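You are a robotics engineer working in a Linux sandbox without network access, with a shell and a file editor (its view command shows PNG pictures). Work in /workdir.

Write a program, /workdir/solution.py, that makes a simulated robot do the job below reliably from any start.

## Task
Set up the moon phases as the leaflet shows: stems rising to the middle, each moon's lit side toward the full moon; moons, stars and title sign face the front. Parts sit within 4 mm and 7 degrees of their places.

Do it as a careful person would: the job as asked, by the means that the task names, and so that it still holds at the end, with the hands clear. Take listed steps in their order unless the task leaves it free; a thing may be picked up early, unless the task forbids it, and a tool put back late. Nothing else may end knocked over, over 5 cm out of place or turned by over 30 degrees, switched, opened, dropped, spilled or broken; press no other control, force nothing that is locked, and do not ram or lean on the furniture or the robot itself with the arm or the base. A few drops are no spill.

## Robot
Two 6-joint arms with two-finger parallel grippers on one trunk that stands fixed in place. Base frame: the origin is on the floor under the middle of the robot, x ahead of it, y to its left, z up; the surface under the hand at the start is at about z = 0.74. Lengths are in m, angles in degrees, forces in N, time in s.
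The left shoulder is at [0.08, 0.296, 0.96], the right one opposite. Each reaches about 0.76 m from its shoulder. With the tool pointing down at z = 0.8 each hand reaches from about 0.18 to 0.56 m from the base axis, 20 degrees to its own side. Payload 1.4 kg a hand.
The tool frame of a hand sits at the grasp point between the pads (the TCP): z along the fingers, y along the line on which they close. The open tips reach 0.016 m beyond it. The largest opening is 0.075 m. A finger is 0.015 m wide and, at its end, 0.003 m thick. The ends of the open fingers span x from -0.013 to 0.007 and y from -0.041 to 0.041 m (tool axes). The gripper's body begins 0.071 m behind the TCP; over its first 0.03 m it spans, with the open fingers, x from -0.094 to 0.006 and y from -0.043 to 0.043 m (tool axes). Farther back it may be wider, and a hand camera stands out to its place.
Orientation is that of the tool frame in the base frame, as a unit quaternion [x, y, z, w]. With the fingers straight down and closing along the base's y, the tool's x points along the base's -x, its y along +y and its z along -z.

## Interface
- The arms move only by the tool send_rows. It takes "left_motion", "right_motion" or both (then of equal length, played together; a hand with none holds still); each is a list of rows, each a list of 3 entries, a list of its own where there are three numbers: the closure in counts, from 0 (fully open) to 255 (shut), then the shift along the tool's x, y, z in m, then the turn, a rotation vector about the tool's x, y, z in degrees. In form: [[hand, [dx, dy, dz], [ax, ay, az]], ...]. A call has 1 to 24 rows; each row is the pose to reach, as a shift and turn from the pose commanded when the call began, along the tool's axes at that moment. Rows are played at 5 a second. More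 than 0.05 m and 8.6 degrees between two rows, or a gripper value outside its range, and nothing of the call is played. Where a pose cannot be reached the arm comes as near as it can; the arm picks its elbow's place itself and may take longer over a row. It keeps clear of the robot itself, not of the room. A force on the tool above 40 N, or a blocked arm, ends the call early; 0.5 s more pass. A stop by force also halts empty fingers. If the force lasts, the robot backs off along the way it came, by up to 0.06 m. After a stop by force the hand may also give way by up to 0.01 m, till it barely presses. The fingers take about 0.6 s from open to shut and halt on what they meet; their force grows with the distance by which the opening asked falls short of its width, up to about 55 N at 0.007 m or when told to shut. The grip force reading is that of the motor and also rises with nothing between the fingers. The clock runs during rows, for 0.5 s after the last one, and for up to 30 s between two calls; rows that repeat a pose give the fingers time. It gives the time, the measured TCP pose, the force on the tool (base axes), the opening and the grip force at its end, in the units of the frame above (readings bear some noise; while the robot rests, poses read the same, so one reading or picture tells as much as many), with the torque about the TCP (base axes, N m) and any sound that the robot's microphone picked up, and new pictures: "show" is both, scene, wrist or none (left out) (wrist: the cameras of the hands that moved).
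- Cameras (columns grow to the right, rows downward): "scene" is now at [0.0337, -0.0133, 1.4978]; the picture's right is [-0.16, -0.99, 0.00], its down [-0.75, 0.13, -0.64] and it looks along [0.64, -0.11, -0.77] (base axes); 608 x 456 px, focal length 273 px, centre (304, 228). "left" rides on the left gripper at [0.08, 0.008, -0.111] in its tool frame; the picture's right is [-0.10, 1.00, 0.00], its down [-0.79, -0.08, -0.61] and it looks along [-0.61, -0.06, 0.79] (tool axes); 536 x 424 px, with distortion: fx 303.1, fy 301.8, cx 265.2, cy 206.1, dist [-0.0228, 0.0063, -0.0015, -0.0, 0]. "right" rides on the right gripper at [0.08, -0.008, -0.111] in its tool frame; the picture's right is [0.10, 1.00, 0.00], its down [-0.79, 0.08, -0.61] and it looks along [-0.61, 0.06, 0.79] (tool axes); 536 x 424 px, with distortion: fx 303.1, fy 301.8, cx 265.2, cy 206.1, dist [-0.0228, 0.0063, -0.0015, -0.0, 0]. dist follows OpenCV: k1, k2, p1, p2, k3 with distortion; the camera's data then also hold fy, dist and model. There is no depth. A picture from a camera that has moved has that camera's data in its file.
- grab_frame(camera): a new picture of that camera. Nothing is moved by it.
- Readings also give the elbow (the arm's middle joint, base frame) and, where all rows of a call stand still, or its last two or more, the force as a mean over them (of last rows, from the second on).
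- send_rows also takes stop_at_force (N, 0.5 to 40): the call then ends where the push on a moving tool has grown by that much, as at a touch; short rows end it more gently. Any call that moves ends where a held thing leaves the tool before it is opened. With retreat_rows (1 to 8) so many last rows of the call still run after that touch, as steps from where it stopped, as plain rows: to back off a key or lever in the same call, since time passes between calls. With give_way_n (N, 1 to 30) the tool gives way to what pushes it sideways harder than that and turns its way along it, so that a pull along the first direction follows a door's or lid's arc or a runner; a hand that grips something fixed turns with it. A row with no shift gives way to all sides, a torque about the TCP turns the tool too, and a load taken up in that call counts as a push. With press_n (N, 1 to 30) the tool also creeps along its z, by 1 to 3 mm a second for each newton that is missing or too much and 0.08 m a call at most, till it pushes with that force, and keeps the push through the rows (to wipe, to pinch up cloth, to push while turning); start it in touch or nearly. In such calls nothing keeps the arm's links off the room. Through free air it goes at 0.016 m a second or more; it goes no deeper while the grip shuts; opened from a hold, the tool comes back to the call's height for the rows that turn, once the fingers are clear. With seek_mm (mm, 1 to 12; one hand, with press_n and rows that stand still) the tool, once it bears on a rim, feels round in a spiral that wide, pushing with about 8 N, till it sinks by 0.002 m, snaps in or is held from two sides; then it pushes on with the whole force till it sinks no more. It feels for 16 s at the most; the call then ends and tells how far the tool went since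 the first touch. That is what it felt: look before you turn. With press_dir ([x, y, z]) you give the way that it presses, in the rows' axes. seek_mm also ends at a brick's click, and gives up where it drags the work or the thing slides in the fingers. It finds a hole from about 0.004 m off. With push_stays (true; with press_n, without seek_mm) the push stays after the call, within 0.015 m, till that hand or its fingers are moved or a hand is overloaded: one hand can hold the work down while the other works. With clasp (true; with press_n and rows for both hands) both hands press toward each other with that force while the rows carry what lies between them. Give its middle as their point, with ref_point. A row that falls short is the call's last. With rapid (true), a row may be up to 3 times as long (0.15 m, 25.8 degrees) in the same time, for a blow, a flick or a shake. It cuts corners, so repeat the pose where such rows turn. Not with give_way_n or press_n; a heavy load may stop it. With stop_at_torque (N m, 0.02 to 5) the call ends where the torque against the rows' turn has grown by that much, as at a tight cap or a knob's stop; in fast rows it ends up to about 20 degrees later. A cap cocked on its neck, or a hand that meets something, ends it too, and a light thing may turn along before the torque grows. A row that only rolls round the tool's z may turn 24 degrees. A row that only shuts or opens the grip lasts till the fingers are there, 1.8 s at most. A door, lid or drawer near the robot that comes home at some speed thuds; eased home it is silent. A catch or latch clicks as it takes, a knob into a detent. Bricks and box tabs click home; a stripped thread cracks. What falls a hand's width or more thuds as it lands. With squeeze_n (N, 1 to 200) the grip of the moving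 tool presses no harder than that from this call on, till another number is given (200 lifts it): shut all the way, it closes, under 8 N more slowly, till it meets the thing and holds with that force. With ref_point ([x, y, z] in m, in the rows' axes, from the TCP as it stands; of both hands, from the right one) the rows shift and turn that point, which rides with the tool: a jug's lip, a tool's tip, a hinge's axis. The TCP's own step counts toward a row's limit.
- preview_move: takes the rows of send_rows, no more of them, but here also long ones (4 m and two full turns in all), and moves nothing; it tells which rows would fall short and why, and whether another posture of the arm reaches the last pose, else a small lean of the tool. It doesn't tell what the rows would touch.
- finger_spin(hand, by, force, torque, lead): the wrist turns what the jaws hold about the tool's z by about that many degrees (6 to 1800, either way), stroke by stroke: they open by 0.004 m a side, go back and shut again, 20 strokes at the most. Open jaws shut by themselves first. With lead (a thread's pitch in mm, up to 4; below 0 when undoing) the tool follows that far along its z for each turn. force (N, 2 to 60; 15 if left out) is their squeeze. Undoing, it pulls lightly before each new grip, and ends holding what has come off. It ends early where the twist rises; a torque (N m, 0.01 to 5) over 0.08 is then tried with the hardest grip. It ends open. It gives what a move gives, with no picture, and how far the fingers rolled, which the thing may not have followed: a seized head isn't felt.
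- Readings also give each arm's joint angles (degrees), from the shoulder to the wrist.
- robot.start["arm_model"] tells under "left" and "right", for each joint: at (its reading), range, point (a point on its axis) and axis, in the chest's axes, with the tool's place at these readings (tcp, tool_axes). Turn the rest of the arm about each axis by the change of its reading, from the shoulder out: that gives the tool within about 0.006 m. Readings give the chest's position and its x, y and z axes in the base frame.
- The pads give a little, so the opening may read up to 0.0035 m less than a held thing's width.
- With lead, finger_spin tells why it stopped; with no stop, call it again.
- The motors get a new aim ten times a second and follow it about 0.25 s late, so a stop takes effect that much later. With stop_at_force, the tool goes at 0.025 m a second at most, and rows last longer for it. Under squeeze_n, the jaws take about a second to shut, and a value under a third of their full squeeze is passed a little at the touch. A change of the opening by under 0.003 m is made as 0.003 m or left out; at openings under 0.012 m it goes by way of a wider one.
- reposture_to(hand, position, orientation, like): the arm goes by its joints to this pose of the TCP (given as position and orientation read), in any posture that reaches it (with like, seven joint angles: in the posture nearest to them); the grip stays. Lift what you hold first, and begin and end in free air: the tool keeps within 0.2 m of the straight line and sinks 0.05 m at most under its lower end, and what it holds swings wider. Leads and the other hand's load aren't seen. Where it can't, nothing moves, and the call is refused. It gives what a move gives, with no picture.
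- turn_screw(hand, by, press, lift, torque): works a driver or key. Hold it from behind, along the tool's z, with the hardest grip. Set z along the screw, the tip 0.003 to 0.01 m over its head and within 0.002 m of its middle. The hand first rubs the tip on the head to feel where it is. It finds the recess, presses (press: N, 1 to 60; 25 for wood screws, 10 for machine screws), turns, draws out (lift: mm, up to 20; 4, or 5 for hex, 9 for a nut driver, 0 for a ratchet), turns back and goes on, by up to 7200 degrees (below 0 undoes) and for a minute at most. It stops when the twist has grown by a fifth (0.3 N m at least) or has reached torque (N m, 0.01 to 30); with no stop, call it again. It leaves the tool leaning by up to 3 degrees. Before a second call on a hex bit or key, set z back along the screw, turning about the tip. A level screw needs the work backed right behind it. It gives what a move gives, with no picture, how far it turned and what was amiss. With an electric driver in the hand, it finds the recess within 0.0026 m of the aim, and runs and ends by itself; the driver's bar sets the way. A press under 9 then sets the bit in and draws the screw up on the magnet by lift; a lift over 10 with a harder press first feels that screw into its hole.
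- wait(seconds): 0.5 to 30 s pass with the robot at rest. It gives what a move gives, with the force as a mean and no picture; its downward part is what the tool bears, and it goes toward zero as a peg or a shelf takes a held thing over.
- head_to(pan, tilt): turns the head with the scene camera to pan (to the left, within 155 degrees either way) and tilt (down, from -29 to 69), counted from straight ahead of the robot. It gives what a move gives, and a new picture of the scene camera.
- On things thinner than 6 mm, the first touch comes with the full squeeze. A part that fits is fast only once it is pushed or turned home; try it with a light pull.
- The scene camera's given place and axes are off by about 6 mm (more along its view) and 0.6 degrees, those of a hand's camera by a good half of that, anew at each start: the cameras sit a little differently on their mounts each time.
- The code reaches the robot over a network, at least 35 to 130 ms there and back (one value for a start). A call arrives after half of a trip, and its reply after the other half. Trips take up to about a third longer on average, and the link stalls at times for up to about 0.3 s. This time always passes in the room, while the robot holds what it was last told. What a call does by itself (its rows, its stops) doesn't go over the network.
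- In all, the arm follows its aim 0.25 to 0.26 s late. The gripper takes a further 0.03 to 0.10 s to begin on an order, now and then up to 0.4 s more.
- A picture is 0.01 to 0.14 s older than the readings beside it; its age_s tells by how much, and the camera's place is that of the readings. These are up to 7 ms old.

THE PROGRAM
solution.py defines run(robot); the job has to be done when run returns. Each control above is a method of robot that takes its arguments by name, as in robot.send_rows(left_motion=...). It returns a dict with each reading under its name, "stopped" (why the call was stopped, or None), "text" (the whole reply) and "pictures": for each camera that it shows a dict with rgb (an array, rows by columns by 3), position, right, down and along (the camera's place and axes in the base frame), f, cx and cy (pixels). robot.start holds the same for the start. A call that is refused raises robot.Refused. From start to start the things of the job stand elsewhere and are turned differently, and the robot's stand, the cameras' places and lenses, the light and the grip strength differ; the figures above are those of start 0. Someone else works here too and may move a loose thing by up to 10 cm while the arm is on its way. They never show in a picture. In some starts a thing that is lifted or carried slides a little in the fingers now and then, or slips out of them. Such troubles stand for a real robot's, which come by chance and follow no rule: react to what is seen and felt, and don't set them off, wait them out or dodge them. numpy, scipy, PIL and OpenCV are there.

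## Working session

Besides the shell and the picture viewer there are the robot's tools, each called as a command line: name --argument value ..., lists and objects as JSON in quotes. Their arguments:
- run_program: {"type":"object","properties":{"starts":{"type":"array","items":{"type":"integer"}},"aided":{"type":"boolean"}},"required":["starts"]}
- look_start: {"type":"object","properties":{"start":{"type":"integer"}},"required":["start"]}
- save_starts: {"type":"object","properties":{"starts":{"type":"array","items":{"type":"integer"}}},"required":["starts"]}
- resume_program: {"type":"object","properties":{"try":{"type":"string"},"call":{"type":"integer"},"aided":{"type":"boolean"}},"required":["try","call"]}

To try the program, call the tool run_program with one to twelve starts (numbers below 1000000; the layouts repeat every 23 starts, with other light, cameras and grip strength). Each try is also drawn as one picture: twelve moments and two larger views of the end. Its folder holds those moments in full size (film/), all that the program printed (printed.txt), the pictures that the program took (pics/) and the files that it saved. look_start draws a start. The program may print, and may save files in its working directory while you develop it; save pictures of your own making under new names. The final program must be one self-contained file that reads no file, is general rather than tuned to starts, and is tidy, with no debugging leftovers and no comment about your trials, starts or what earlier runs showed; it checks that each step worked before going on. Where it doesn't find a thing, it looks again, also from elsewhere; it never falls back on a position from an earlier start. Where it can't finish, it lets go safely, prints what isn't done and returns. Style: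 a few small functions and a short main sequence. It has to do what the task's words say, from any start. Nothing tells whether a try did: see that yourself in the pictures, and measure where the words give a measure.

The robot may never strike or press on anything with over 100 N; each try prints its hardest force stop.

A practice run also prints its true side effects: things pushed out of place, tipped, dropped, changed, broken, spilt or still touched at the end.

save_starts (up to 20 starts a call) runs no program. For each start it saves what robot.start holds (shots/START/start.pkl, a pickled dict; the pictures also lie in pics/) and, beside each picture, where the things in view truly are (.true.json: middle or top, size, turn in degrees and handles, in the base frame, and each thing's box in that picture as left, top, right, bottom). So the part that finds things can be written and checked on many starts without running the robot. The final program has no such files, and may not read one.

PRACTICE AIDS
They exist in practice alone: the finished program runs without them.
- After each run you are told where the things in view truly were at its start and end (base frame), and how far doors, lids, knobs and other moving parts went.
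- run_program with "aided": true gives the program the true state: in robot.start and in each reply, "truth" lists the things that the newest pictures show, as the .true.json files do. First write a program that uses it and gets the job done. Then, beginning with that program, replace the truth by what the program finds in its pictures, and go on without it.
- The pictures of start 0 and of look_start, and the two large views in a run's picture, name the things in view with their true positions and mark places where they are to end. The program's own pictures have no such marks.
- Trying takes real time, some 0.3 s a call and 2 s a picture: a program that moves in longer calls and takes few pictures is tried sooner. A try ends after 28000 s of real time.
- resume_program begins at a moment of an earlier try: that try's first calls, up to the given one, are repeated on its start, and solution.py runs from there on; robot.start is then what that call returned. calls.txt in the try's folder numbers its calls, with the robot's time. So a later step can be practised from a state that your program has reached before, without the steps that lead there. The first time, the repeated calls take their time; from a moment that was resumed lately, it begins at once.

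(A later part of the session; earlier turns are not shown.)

```bash
cd /workdir; cat src/d_survey.py src/d_tmoons.py; cat dev/hooks.py dev/lib.py dev/sol_whole.py dev/ed.py dev/dv.py dev/rp.py dev/rh.py dev/dryall.sh dev/dry.py
```

```text
# ---------------------------------------------------------------- map of the table

CELL = 0.0025
MAP_X, MAP_Y = np.arange(0.15, 0.9, CELL), np.arange(-0.7, 0.7, CELL)


def table_map(shot, height):
    """The picture as seen from straight above: its tones, less those of the bare table."""
    spots = lattice(MAP_X, MAP_Y, [TABLE + height]).reshape(len(MAP_X), len(MAP_Y), 3)
    pixels = shot.pixels(np.eye(4), spots)
    tone = tones(sample(shot.rgb, pixels))
    middle = (abs(spots[..., 0] - 0.42) < 0.22) & (abs(spots[..., 1]) < 0.4)
    return (tone - np.median(tone[middle], 0)) * sample(shot.free, pixels)[..., None]


def rectangle(likeness, size, border=0.0125):
    """The place and yaw at which a rectangle stands out best from its border, and by how much."""
    inner = np.round(np.array(size[:2]) / CELL / 2).astype(int) * 2 + 1
    outer, best = inner + 2 * round(border / CELL), (-1, None)
    middle = np.array(likeness.shape[::-1]) / 2
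    for yaw in range(-180, 0, 3):
        warp = cv2.getRotationMatrix2D(tuple(middle), -yaw, 1) + [[0, 0, 300 - middle[0]], [0, 0, 300 - middle[1]]]
        turned = cv2.warpAffine(likeness.astype(np.float32), warp, (600, 600))
        inside, whole = (cv2.boxFilter(turned, -1, tuple(box_size[::-1]), normalize=False) for box_size in (inner, outer))
        score = inside / inner.prod() - (whole - inside) / (outer.prod() - inner.prod())
        _, top, _, at = cv2.minMaxLoc(score.astype(np.float32))
        if top > best[0]:
            column, row = cv2.invertAffineTransform(warp) @ [*at, 1]
            best = top, upright(MAP_X[0] + row * CELL, MAP_Y[0] + column * CELL, TABLE, yaw)
    return best


def footprint(T, size, margin=0.0):
    local = put(inv(T), lattice(MAP_X, MAP_Y, [TABLE]))[:, :2]
    return (abs(local) < np.array(size[:2]) / 2 + margin).all(1).reshape(len(MAP_X), len(MAP_Y))


def find_leaflet(kit, tone):
    """The leaflet is the large white patch; its lower edge stands on the table and it leans back from there."""
    paper = ((tone[..., 0] > 0.05) & (tone[..., 1] > 0.17) & (tone[..., 2] > 0.2)).astype(np.uint8)
    paper[:, abs(MAP_Y) > 0.45] = 0
    count, labels, stats, _ = cv2.connectedComponentsWithStats(paper)
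    if count < 2 or stats[1:, cv2.CC_STAT_AREA].max() < 1500:
        return np.zeros(paper.shape, bool)
    rows, columns = np.nonzero(labels == 1 + stats[1:, cv2.CC_STAT_AREA].argmax())
    hull = cv2.convexHull(np.c_[columns, rows].astype(np.int32))
    corners = cv2.approxPolyDP(hull, 4, True)[:, 0]
    corners = np.c_[MAP_X[corners[:, 1]], MAP_Y[corners[:, 0]]]
    sides = [(a, b) for a, b in zip(corners, np.roll(corners, -1, 0)) if abs(a - b)[1] > max(0.2, abs(a - b)[0])]
    a, b = sorted(min(sides, key=lambda s: s[0][0] + s[1][0]), key=lambda p: -p[1])
    kit.leaflet.local = upright(*(a + b) / 2, TABLE, np.degrees(np.arctan2(*(b - a)[::-1])))
    kit.leaflet.points = put(turn("x", -20), lattice(span(-0.215, 0.215, 0.012), [0], span(0, 0.29, 0.012)))
    return cv2.dilate(cv2.fillConvexPoly(np.zeros_like(paper), hull, 1), np.ones((5, 5))) > 0


def level(T):
    return upright(T[0, 3], T[1, 3], TABLE, yaw_of(T))


def settle_board(kit, shot, board, T):
    """Fits a board both ways round; a board seen before keeps its way."""
    ways = [T, T @ turn("z", 180)]
    if board.local is not None:
        ways = [min(ways, key=lambda M: abs(wrap(yaw_of(M) - yaw_of(board.local))))]
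    elif board in (kit.block, kit.moon_rack):
        ways = [T]
    fits = [fit([shot], kit.model(board), M, [0.01, 0.01, 0.002, 0.3, 0.3, 3], (3, 2, 2)) for M in ways]
    T, quality = max(fits, key=lambda f: f[1])
    board.local = level(T)


def map_table(kit, shot):
    """Finds the leaflet and the boards in a picture of the head camera; gives those that it misses."""
    missing, taken = [], find_leaflet(kit, table_map(shot, 0))
    tone = table_map(shot, 0.016)
    light, grey, blue = tone.transpose(2, 0, 1)
    slate = np.clip((grey - 0.12) / 0.12, 0, 1) * (light < 0.2)
    brass = np.clip(-blue / 0.15, 0, 1) * (grey > 0)
    wood = np.maximum(np.clip((grey - 0.6 * np.maximum(blue, 0)) / 0.08, 0, 1) * (blue < 0.17), brass)
    wood *= ~cv2.dilate(cv2.morphologyEx((slate > 0.9).astype(np.uint8), cv2.MORPH_OPEN, np.ones((15, 15))),
                        np.ones((5, 5))).astype(bool)
    filled = cv2.morphologyEx(wood, cv2.MORPH_CLOSE, np.ones((13, 13))) / 2 + wood / 2
    left = np.clip(0.5 + MAP_Y / 0.2, 0.3, 1)
    for board, likeness in ((kit.stand, slate), (kit.moon_rack, filled * left), (kit.stem_rack, wood), (kit.block, wood)):
        score, T = rectangle(likeness * ~taken, board.size)
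        board.score = score
        if score < 0.3:
            missing.append(board)
            continue
        settle_board(kit, shot, board, T)
        taken |= footprint(board.local, board.size, 0.008)
    return missing


# ---------------------------------------------------------------- telling the moons apart

def colour_maps(shot, rack):
    """How much each pixel looks like navy (-1 to 1) and like brass (0 to 1), judged against the rack's wood."""
    tone = tones(shot.rgb)
    pixels = shot.pixels(rack.pose, rack.points)[:, None]
    tone -= np.median(sample(tone, pixels)[sample(shot.free, pixels) > 0], 0)
    blue = tone[..., 1] + tone[..., 2]
    navy, brass = np.clip((blue - tone[..., 0] / 4 - 0.32) / 0.08, -1, 1), np.clip((-blue - 0.3) / 0.2, 0, 1)
    return np.dstack([navy, brass]).astype(np.float32) * shot.free[..., None]


def moon_skin():
    """Evenly spread points on a moon's rim and faces: position, normal, and x in parts of the half chord."""
    outward = arc(np.zeros(3), 1, np.arange(-20, 201, 10), v=(0, 0, 1))[:, :3]
    rim = [np.c_[Moon.radius * outward + [0, y, 0], outward, -np.ones(len(outward)) * 2] for y in (-0.0015, 0.0015)]
    disc = lattice(span(-0.0195, 0.0195, 0.003), [0], span(-0.018, 0.018, 0.004))
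    disc = disc[norm(disc, axis=1) < 0.0205]
    chord = disc[:, 0] / np.sqrt(Moon.radius ** 2 - disc[:, 2] ** 2)
    faces = [np.c_[disc + [0, 0.004 * s, 0], np.tile([0, s, 0], (len(disc), 1)), chord] for s in (1, -1)]
    return np.vstack(rim + faces) + [0, 0, Moon.middle, 0, 0, 0, 0]


SKIN = moon_skin()


def navy_votes(views, maps, spots, yaw, skin, others=()):
    """For moons at the spots, how much navy the pictures show at each point of the skin."""
    votes, turned = 0, moved(turn("z", yaw), skin[:, :6])
    points = spots[:, None] + turned[:, :3]
    for shot, image in zip(views, maps):
        sight = shot.camera[:3, 3] - points
        weight = np.clip((sight * turned[:, 3:]).sum(2) / norm(sight, axis=2), 0, 1)
        weight *= in_sight(points.mean(0), shot.camera[:3, 3], others)
        votes += weight * sample(image[..., 0], shot.pixels(np.eye(4), points))
    return votes


def moon_spots(views, maps, spots, count):
    """The poses, among the spots and all yaws, at which rims and sockets of standing moons are seen best."""
    socket = spots[:, None] + lattice([0], [0], (0.001, 0.005, 0.009))
    brass = sum(sample(image[..., 1], shot.pixels(np.eye(4), socket)).mean(1) for shot, image in zip(views, maps))
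    likely = np.argsort(-brass)[:1200]
    spots, yaws, rim = spots[likely], np.arange(0, 180, 12), SKIN[SKIN[:, 6] < -1][::2]
    scores = np.array([4 * navy_votes(views, maps, spots, yaw, rim).mean(1) + brass[likely] for yaw in yaws])
    found = []
    for _ in range(count):
        k, i = np.unravel_index(scores.argmax(), scores.shape)
        found.append(upright(*spots[i], yaws[k]))
        scores[:, norm(spots - spots[i], axis=1) < 0.024] = -9
    return found


def phase_fits(views, maps, T, others, moons):
    """For each of the moons, the pose near T in which its dark part explains the most navy, and how much."""
    spots, yaws = T[:3, 3] + lattice(*[span(-0.006, 0.006, 0.002)] * 2, [0]), np.arange(0, 360, 10)
    votes = np.array([navy_votes(views, maps, spots, yaw, SKIN, others) for yaw in yaws])
    fits = []
    for moon in moons:
        scores = votes @ (SKIN[:, 6] < moon.terminator)
        k, i = np.unravel_index(scores.argmax(), scores.shape)
        fits.append((scores[k, i], upright(*spots[i], yaws[k])))
    return fits


def name_moons(kit, moons, views):
    """Finds the moons that stand on their rack and tells each one's phase and lit side."""
    rack = kit.moon_rack
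    maps = [colour_maps(shot, rack) for shot in views]
    spots = put(rack.pose, lattice(span(-0.075, 0.075, 0.0025), span(-0.11, 0.11, 0.0025), rack.size[2:]))
    poses = moon_spots(views, maps, spots, len(moons))
    cores = [(T, moons[0].cores[0]) for T in poses]
    fits = [phase_fits(views, maps, T, cores[:j] + cores[j + 1:], moons) for j, T in enumerate(poses)]
    merit = np.array([[score - abs(wrap(yaw_of(T) - yaw_of(kit.stand.pose @ moon.place))) / 1000
                       for moon, (score, T) in zip(moons, row)] for row in fits])
    for j, i in zip(*linear_sum_assignment(-merit)):
        moon, T = moons[i], fits[j][i][1]
        others = [(inv(T) @ M, faces) for M, faces in cores[:j] + cores[j + 1:]]
        seen, quality = fit(views, lambda eye: unhidden(moon.edges(eye), eye, others), T,
                            [0.003, 0.003, 0.001, 0.3, 0.3, 8], (5, 3, 2, 2))
        moon.on, moon.local = rack, inv(rack.pose) @ upright(*seen[:2, 3], T[2, 3], yaw_of(seen))
import os,time,copy
os.makedirs('dbg',exist_ok=True)
G=dict(n=0,im=None,shot=None,job=None)
def _log(self,tag,v):
    v=np.array(v); print(f'  [{G["n"]}]',self.name[0],tag,np.round(np.r_[v[:3]*1000,np.degrees(v[3:])],1))
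Arm.log=_log
def _gs(self): return {k:v for k,v in self.__dict__.items() if k!='robot'}
Arm.__getstate__=_gs; Job.__getstate__=_gs
def dump(name):
    import types
    mod=types.ModuleType('moonlib'); sys.modules['moonlib']=mod
    for c in (Arm,Job,Kit,Board,Thing,Stem,Star,Moon,Sign,Shot): c.__module__='moonlib'; setattr(mod,c.__name__,c)
    if name: pickle.dump(G['job'],open(f'dbg/{name}.pkl','wb'))
_picture=Arm.look
def picture(self):
    s=_picture(self); G['n']+=1; G['job'].last=(self.name,G['calls'],{k:v for k,v in s.__dict__.items() if k not in('rgb','free','likely')}); dump(f'{G["n"]:03d}')
    while len(G['ims'])>2: _write(G['ims'].pop(0))
    G['ims'].append(dict(n=G['n'],rgb=s.rgb,im=canvas(s,2)[:640].copy(),txt=[f'{G["n"]}{self.name[0]} call {G["calls"]}'],last=None)); return s
Arm.look=picture
COL=[(0,255,0),(0,0,255),(255,0,255),(255,255,0),(0,255,255)]
def _write(e):
    _commit(e); im=cv2.rotate(e['im'],cv2.ROTATE_180)
    for k,t in enumerate(e['txt']): cv2.putText(im,t,(3+(k>0)*170+70*k,22),0,0.7,COL[(k-1)%5],2)
    cv2.imwrite(f'dbg/{e["n"]:03d}.jpg',im,[1,88])
def _commit(e):
    if e['last']:
        key,s,T,E,q=e['last']; draw(e['im'],s,T,E,2,COL[(len(e['txt'])-1)%5]); e['txt'].append('%.2f'%q); e['last']=None
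def flush():
    while G['ims']: _write(G['ims'].pop(0))
G['ims']=[]
_fit=fit
def fit(views,model,T,spread,*a,**k):
    r=_fit(views,model,T,spread,*a,**k)
    for s in views:
        for e in G['ims']:
            if e['rgb'] is s.rgb:
                if e['last'] and e['last'][0] is not model: _commit(e)
                if e['last'] is None or r[1]>e['last'][4]:
                    E=model(s.eye(r[0])); ok=sample(s.free,s.pixels(r[0],E[:,:3])[:,None])[:,0]>0
                    e['last']=(model,copy.copy(s),r[0],E[ok],r[1])
    return r
_locate=Arm.locate
def locate(self,board,*a,**k):
    p=self.pose
    try: return _locate(self,board,*a,**k)
    finally:
        d=between(p,self.pose); print(f'  [{G["n"]}]',self.name[0],board.name,'q %.2f'%self.quality,np.round(np.r_[(self.pose-p)[:3,3]*1000,np.degrees(d[3:])],1))
Arm.locate=locate
class Spy:
    def __init__(s,r): s.r=r; s.start=r.start; s.Refused=r.Refused; G['calls']=0; G['truth']={}
    def __getattr__(s,n):
        def f(**k):
            o=getattr(s.r,n)(**k); G['calls']+=1; G['o']=o
            if n=='grab_frame' and o.get('truth'): G['truth'][k['camera']]=o['truth']
            if n=='send_rows':
                t=[l for l in o['text'].split('\n') if not l.startswith(('clock','left_','right_','chest','head pan')) and 'joints allow' not in l]
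                if t: print('TEXT',G['calls'],' | '.join(t)[:400])
            return o
        return f
def restore(path,robot=None):
    dump(None); job=pickle.load(open(path,'rb')); old=job.kit; kit=job.kit=Kit()
    job.robot=robot
    A,B=old.boards+old.parts,kit.boards+kit.parts
    for a,b in zip(A,B): b.local=a.local; b.on=B[A.index(a.on)] if a.on in A else a.on
    kit.leaflet.__dict__.update(old.leaflet.__dict__)
    for a in job.arms: a.robot=robot; a.kit=kit
    job.arms[0].other,job.arms[1].other=job.arms[::-1]
    G['job']=job; return job
import builtins
SUM=[]; LOG=open('dbg/log.txt','w')
def print(*a,**k):
    builtins.print(*a,**k,file=LOG,flush=True)
    t=' '.join(map(str,a))
    if t.startswith(('SETBACK','LOST','CHECK')): SUM.append(f'[{G["n"]}/{G["calls"]}] '+t[:110])
def check(job):
    seen=[]
    for a in job.arms: seen+=job.robot.grab_frame(camera=a.name).get('truth',[])
    if not seen: return
    a=job.arms[1]; job.arms[0].park(); spot=put(job.kit.stand.pose,[0.1,-0.02,0.02])
    a.travel(viewpoint(a,spot,yaw_of(job.kit.stand.pose)+90,0,0.19),OPEN); seen+=job.robot.grab_frame(camera=a.name).get('truth',[])
    st=[t for t in seen if t['name']=='slate stand'][0]; S=upright(*st['centre'][:2],TABLE,st['yaw']); out=[]
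    for p in job.kit.parts:
        mid={Stem:lambda:p.length/2,Moon:lambda:0.0295,Star:lambda:0.028,Sign:lambda:0.014}[type(p)]()
        key={Stem:'stem',Moon:p.name,Star:'star',Sign:'sign'}[type(p)]; want=put(S@p.place,[0,0,mid])
        c=[t for t in seen if key in t['name'] and 'rack' not in t['name']]
        if not c: out.append(p.name+' unseen'); continue
        t=min(c,key=lambda t:norm(t['centre']-want)); d=norm(t['centre']-want)*1000
        y=wrap(t['yaw']-st['yaw'],360 if p is job.kit.sign else 180) if p.period else 0
        if d>2.5 or abs(y)>3 or t['tilt']>2: out.append(f'{p.name} {d:.1f}mm yaw {y:.0f} tilt {t["tilt"]}')
    print('CHECK',out or 'all fine')
def finish():
    flush(); dump('end'); builtins.print('\n'.join(SUM[-8:]))
def whole(job,parts=None):
    kit=job.kit
    try:
        if parts is None:
            job.survey(); job.calibrate(); job.persist(job.find_moons); job.survey(); job.persist(job.bring_stand); dump(f'c{G["calls"]}'); parts=kit.parts
        for p in parts:
            if p.stem and p.stem.on is not kit.stand or not p.known: continue
            try: job.persist(job.set_part,p)
            except Lost as e:
                print('LOST',e); dump(f'lost{G["calls"]}')
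                if p.on in job.arms and p.on.opening>0.001: raise
                if p.on is not kit.stand: p.on=p.local=None
            dump(f'c{G["calls"]}')
        job.persist(job.inspect); check(job)
        for a in job.arms: a.park()
    except (Setback,Lost) as e: print('LOST',e)
    finally: finish()
def _why(self,way,width,cloud,load):
    legs=[(i+k,a+(b-a)*k) for i,(a,b) in enumerate(zip(way,way[1:])) for k in span(0,1,0.1)]
    c,t,T=min(((clearance(tool_pose(self.side,q),width,cloud,load),t,tool_pose(self.side,q)) for t,q in legs),key=lambda x:x[0])
    names={'fix':np.vstack(FIXTURES),'hand':put(self.other.pose,np.vstack(finger_corners(self.other.opening)+[BODY_POINTS]))}
    names.update({p.name:put(p.pose,p.points) for p in self.kit.boards+self.kit.parts+[self.kit.leaflet] if p.known and p is not self.held})
    return 'clear %.3f at %.1f arms %.3f'%(c,t,min(arm_gap((self.side,tool_pose(self.side,q)),(self.other.side,self.other.pose)) for t,q in legs))+' '+min(names,key=lambda n:clearance(T,width,names[n],load))+' in '+sys._getframe(2).f_code.co_name
Arm.why=_why

def true_error(kit,p):
    seen=sum(G['truth'].values(),[]) if G.get('truth') else []
    st=[t for t in seen if t['name']=='slate stand']
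    key={Stem:'stem',Moon:p.name,Star:'star',Sign:'sign'}[type(p)]
    c=[t for t in seen if key in t['name'] and 'rack' not in t['name']]
    if not st or not c: return ''
    S=upright(*st[0]['centre'][:2],TABLE,st[0]['yaw'])
    mid={Stem:lambda:p.length/2,Moon:lambda:0.0295,Star:lambda:0.028,Sign:lambda:0.014}[type(p)]()
    mine=put(inv(kit.stand.pose)@p.pose,[0,0,mid]); t=min(c,key=lambda t:norm(put(inv(S),t['centre'])-mine))
    return f"TRUE {p.name} {((put(inv(S),t['centre'])-mine)*1000).round(1)} tilt {t['tilt']} vs {lean_of(p.pose):.1f}"
_measure_held=measure_held
def measure_held(arm,*a,**k):
    r=_measure_held(arm,*a,**k); t=true_error(arm.kit,arm.held)
    if t: print('     ',t)
    return r
import glob,sys,pickle
sys.path.insert(0,'/workdir/dev')
for f in sorted(glob.glob('/workdir/src/*.py')): exec(compile(open(f).read(),f,'exec'))
from mont import mont
np.set_printoptions(suppress=True,precision=2,linewidth=160)
def canvas(s,z=1,g=0.7):
    im=cv2.cvtColor((255*(s.rgb/255.)**g).astype(np.uint8),cv2.COLOR_RGB2BGR); im[s.free==0]=im[s.free==0]*0.7
    return cv2.resize(im,None,fx=z,fy=z,interpolation=cv2.INTER_CUBIC)
def draw(im,s,T,E,z=1,col=(0,255,0)):
    for u in s.pixels(T,E[:,:3]):
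        if abs(u).max()<2000: cv2.circle(im,tuple(((u+0.5)*z*16-8).astype(int)),9,col,-1,cv2.LINE_AA,4)
    return im
exec(open('/workdir/dev/lib.py').read()); exec(open('/workdir/dev/hooks.py').read())
def run(robot):
    G['job']=Job(Spy(robot)); whole(G['job'])
def sub(f,a,b):
    f='/workdir/src/'+f; s=open(f).read(); assert a in s,(f,a); open(f,'w').write(s.replace(a,b))
def cut(f,a,b,new):
    f='/workdir/src/'+f; s=open(f).read(); i=s.index(a); j=s.index(b,i) if b else len(s); open(f,'w').write(s[:i]+new+s[j:])
import cv2,sys,glob
sys.path.insert(0,'/workdir/dev')
from mont import mont
d=sorted(glob.glob(f'/workdir/runs/{int(sys.argv[1]):03d}_*' if '_' not in sys.argv[1] else f'/workdir/runs/*{sys.argv[1]}'))[0]; cols=int(sys.argv[2]); sc=float(sys.argv[3])
cv2.imwrite('/workdir/v/a.png',mont([cv2.imread(f'{d}/dbg/{int(n):03d}.jpg') for n in sys.argv[4:]],cols,sc))
exec(open('/workdir/dev/lib.py').read()); exec(open('/workdir/dev/hooks.py').read())
print=builtins.print
def shot_of(run,job,n):
    name,calls,d=job.last; s=object.__new__(Shot); s.__dict__.update(d)
    rgb=cv2.cvtColor(cv2.imread(files(run)[n-1]),cv2.COLOR_BGR2RGB)
    s.rgb=cv2.GaussianBlur(rgb.astype(np.float32),(0,0),0.7); s.free=np.pad(np.ones(np.array(rgb.shape[:2])-6,np.uint8),3); s.likely=np.ones(s.free.shape,np.float32); return s
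def files(run):
    num=lambda f:int(os.path.basename(f).split('_')[0])
    return sorted([f for f in glob.glob(f'/workdir/runs/{run}/pics/*t.png') if num(f)>0],key=num)
def load(run,n): return restore(f'/workdir/runs/{run}/dbg/{n:03d}.pkl')
def pair(run,n):
    """state and both located views for a both_views whose second picture is n"""
    j0=load(run,n-1); s0=shot_of(run,j0,n-1); j=load(run,n); s1=shot_of(run,j,n)
    obs=[a for a in j.arms if a.name==j.last[0]][0]; arm=obs.other
    s0.camera=arm.pose@arm.mount; obs.look=lambda: s1; obs.locate(j.kit.stand)
    return j,arm,[s0,s1]
def crop(s,T,E,z=6,r=45,cols=((0,0,255),)):
    c=s.pixels(T[0],E[0][:,:3]).mean(0).round().astype(int); im=canvas(s,z,0.7)
    for t,e,col in zip(T,E,cols): draw(im,s,t,e,z,col)
    im=np.pad(im,((r*z,r*z),(r*z,r*z),(0,0))); c=np.clip(c,0,[535,423])
    return cv2.rotate(im[c[1]*z:(c[1]+2*r)*z,c[0]*z:(c[0]+2*r)*z],cv2.ROTATE_180)
exec(open('/workdir/dev/rp.py').read())
import io,contextlib,time
ims=[]
for a in sys.argv[1:]:
    run,n=a.split(":"); n=int(n)
    with contextlib.redirect_stdout(io.StringIO()): j,arm,views=pair(run,n)
    p=arm.held; T0=p.pose; t=time.time(); ok=measure_held(arm,views); print(n,ok,time.time()-t)
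    for s in picked_out(p,views,j.kit.stand):
        m=arm.view_of(p,p.pose)(s.eye(p.pose)); s=s.changed(free=(s.likely>0.5).astype(np.uint8))
        ims.append(crop(s,[T0,p.pose],[m,m],3,60,((0,0,255),(0,255,0))))
cv2.imwrite('/workdir/v/a.png',mont(ims[::2]+ims[1::2],len(ims)//2,1))
cd /workdir; export OMP_NUM_THREADS=1 OPENBLAS_NUM_THREADS=1
a=(); b=(); i=0; for s in "$@"; do if (( i++ % 2 )); then b+=($s); else a+=($s); fi; done
python dev/dry.py ${a[@]} > /tmp/d1.txt 2>&1 & python dev/dry.py ${b[@]} > /tmp/d2.txt 2>&1; wait; cat /tmp/d1.txt /tmp/d2.txt
exec(open('/workdir/dev/lib.py').read()); exec(open('/workdir/dev/hooks.py').read())
import types,json,time
OUT=[]
def print(*a,**k):
    t=' '.join(map(str,a))
    if VERB or t.startswith(('SETBACK','LOST','!')) or t.startswith('   tight') and min(float(t.split()[5]),float(t.split()[9])-0.015)<0.008 and a[2]<-0.006: OUT.append(t[:160])
VERB=os.environ.get('V')
Arm.log=lambda *a:None
def play(self,aims,gap=None,**o):
    self.gap=self.gap if gap is None else min(gap,OPEN)
    self.opening=self.gap if self.gap>0 else G['width']
    for T in aims:
        if norm(between(T,tool_pose(self.side,joints(self.side,T))))>1e-3 or ease(self.side,T)<-1 and joints(self.side,T)[2]>29 or joints(self.side,T)[2]<20: raise Setback(f'{self.name} out of reach {joints(self.side,T).round()} '+'<'.join(sys._getframe(i).f_code.co_name for i in range(1,5)))
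        self.aim=self.read=T
    G['rows']+=len(aims)
Arm.play=play; Arm.locate=lambda *a,**k:None
measure_standing=lambda *a,**k:None; measure_held=lambda *a,**k:True
_grasp=grasp
def grasp(arm,part,grip,width,*a,**k):
    G['width']=width; G['grasps']+=1; G['part']=part.name; return _grasp(arm,part,grip,width,*a,**k)
def slot_in(arm,sign,yaw,attempt):
    arm.glide(arm.kit.stand.pose@sign.place@turn('x',sign.lean)@inv(sign.local)); return True
_watch=watch
def watch(arm,spot,*a):
    _watch(arm,spot,*a); cam=[(x.pose@x.mount)[:3,3]-spot for x in (arm,arm.other)]
    ang=abs(wrap(np.degrees(np.arctan2(cam[0][1],cam[0][0])-np.arctan2(cam[1][1],cam[1][0])))); ob=arm.obstacles()
    b,c=blindness(arm,arm.pose,spot,ob),arm.room(arm.pose,OPEN,ob)
    print('!' if not 30<ang<150 or b>0.5 or c<0.015 else ' ','watch',G['part'],arm.name,'angle %.0f dist %.2f blind %.1f clear %.3f ease %.0f'%(ang,norm(cam[0]),b,c,ease(arm.side,arm.pose)))
_pt,_pw=plan_transfer,plan_twist
def plan_transfer(arms,part):
    r=_pt(arms,part)
    arm,g,w,y=r; k=arm.kit; c=near(k.cloud(part,part.stem),k.stand.pose@part.place); m,y2=place_options(arm,part,g,w,c)
    A,B=part.pose@turn('z',y)@g,k.stand.pose@part.place@turn('z',y2)@turn('x',part.lean)@g; cl=[min(clearance(T,w+SPARE,cc) for T in way_in(P))*1000 for P,cc in ((A,k.cloud(part)),(B,c))]; es=[ease(arm.side,P) for P in (A,B)]
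    print('!' if min(es)<5 or min(cl)<2 else ' ','transfer',part.name,part.place[0,3],arm.name[0],w,'tilt %.0f'%lean_of(g@turn('y',180)),'merit %.2f'%arms[0].merit,'ease',np.round(es),'clear',np.round(cl),'blind %.1f'%blindness(arm,shift(z=part.depth+0.004)@B,put(k.stand.pose@part.place,[0,0,part.depth-0.004]),c),'yaw',y2)
    return r
def plan_twist(arms,part,angle):
    r=_pw(arms,part,angle)
    if arms[0].merit<-0.5: print('! twist',part.name,part.place[0,3],'%.2f'%arms[0].merit)
    return r
def fake(st):
    o=pickle.load(open(f'/workdir/shots/{st}/start.pkl','rb')); j=Job(types.SimpleNamespace(start=o)); k=j.kit; G['job']=j
    map_table(k,Shot(o['pictures']['scene']))
    f=sorted(glob.glob(f'/workdir/runs/0[12]*_start{st}/dbg/001.pkl'))
    if f and st!=10:
        for g in f[::-1]:
            try: old=restore(g).kit
            except Exception: continue
            if all(p.on is not old.stand for p in old.parts):
                for a,b in zip(old.boards[1:]+[old.leaflet],k.boards[1:]+[k.leaflet]): b.local=a.local; b.points=a.points
                break
    T=json.load(open(f'/workdir/shots/{st}/pics/000_scene.true.json')); T=T if isinstance(T,list) else T['things']
    s=[t for t in T if t['name']=='slate stand'][0]; k.stand.local=upright(*s['centre'][:2],TABLE,s['yaw'])
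    ms=[t for t in T if 'moon' in t['name'] and 'rack' not in t['name']]
    for m in k.moons:
        c=[t for t in ms if t['name']==m.name]
        if c: ms.remove(c[0]); m.on,m.local=k.moon_rack,inv(k.moon_rack.pose)@upright(*c[0]['centre'][:2],TABLE+0.014,c[0]['yaw'])
    G['job']=j; j.survey=lambda:[a.park() for a in j.arms]
    return j
if __name__=='__main__':
  for st in map(int,sys.argv[1:]):
    t0=time.time(); OUT.clear(); G.update(rows=0,grasps=0); j=fake(st); k=j.kit
    j.survey(); route,gain=stand_route(k)
    if gain>1.5: k.stand.local=route[-1]
    for p in k.stems+[k.moons[int(i)] for i in os.environ.get('O','0123456')]+k.stars+[k.sign]:
        if not p.known: continue
        try: j.set_part(p)
        except Setback as e:
            print('SETBACK',p.name,p.place[0,3],e); p.on,p.local=k.stand,p.place
    builtins.print(f'== {st} stand {k.stand.pose[:2,3]} {yaw_of(k.stand.pose):.0f} gain {gain:.1f} grasps {G["grasps"]} rows {G["rows"]} t {time.time()-t0:.0f}',*OUT,sep='\n',flush=True)
```

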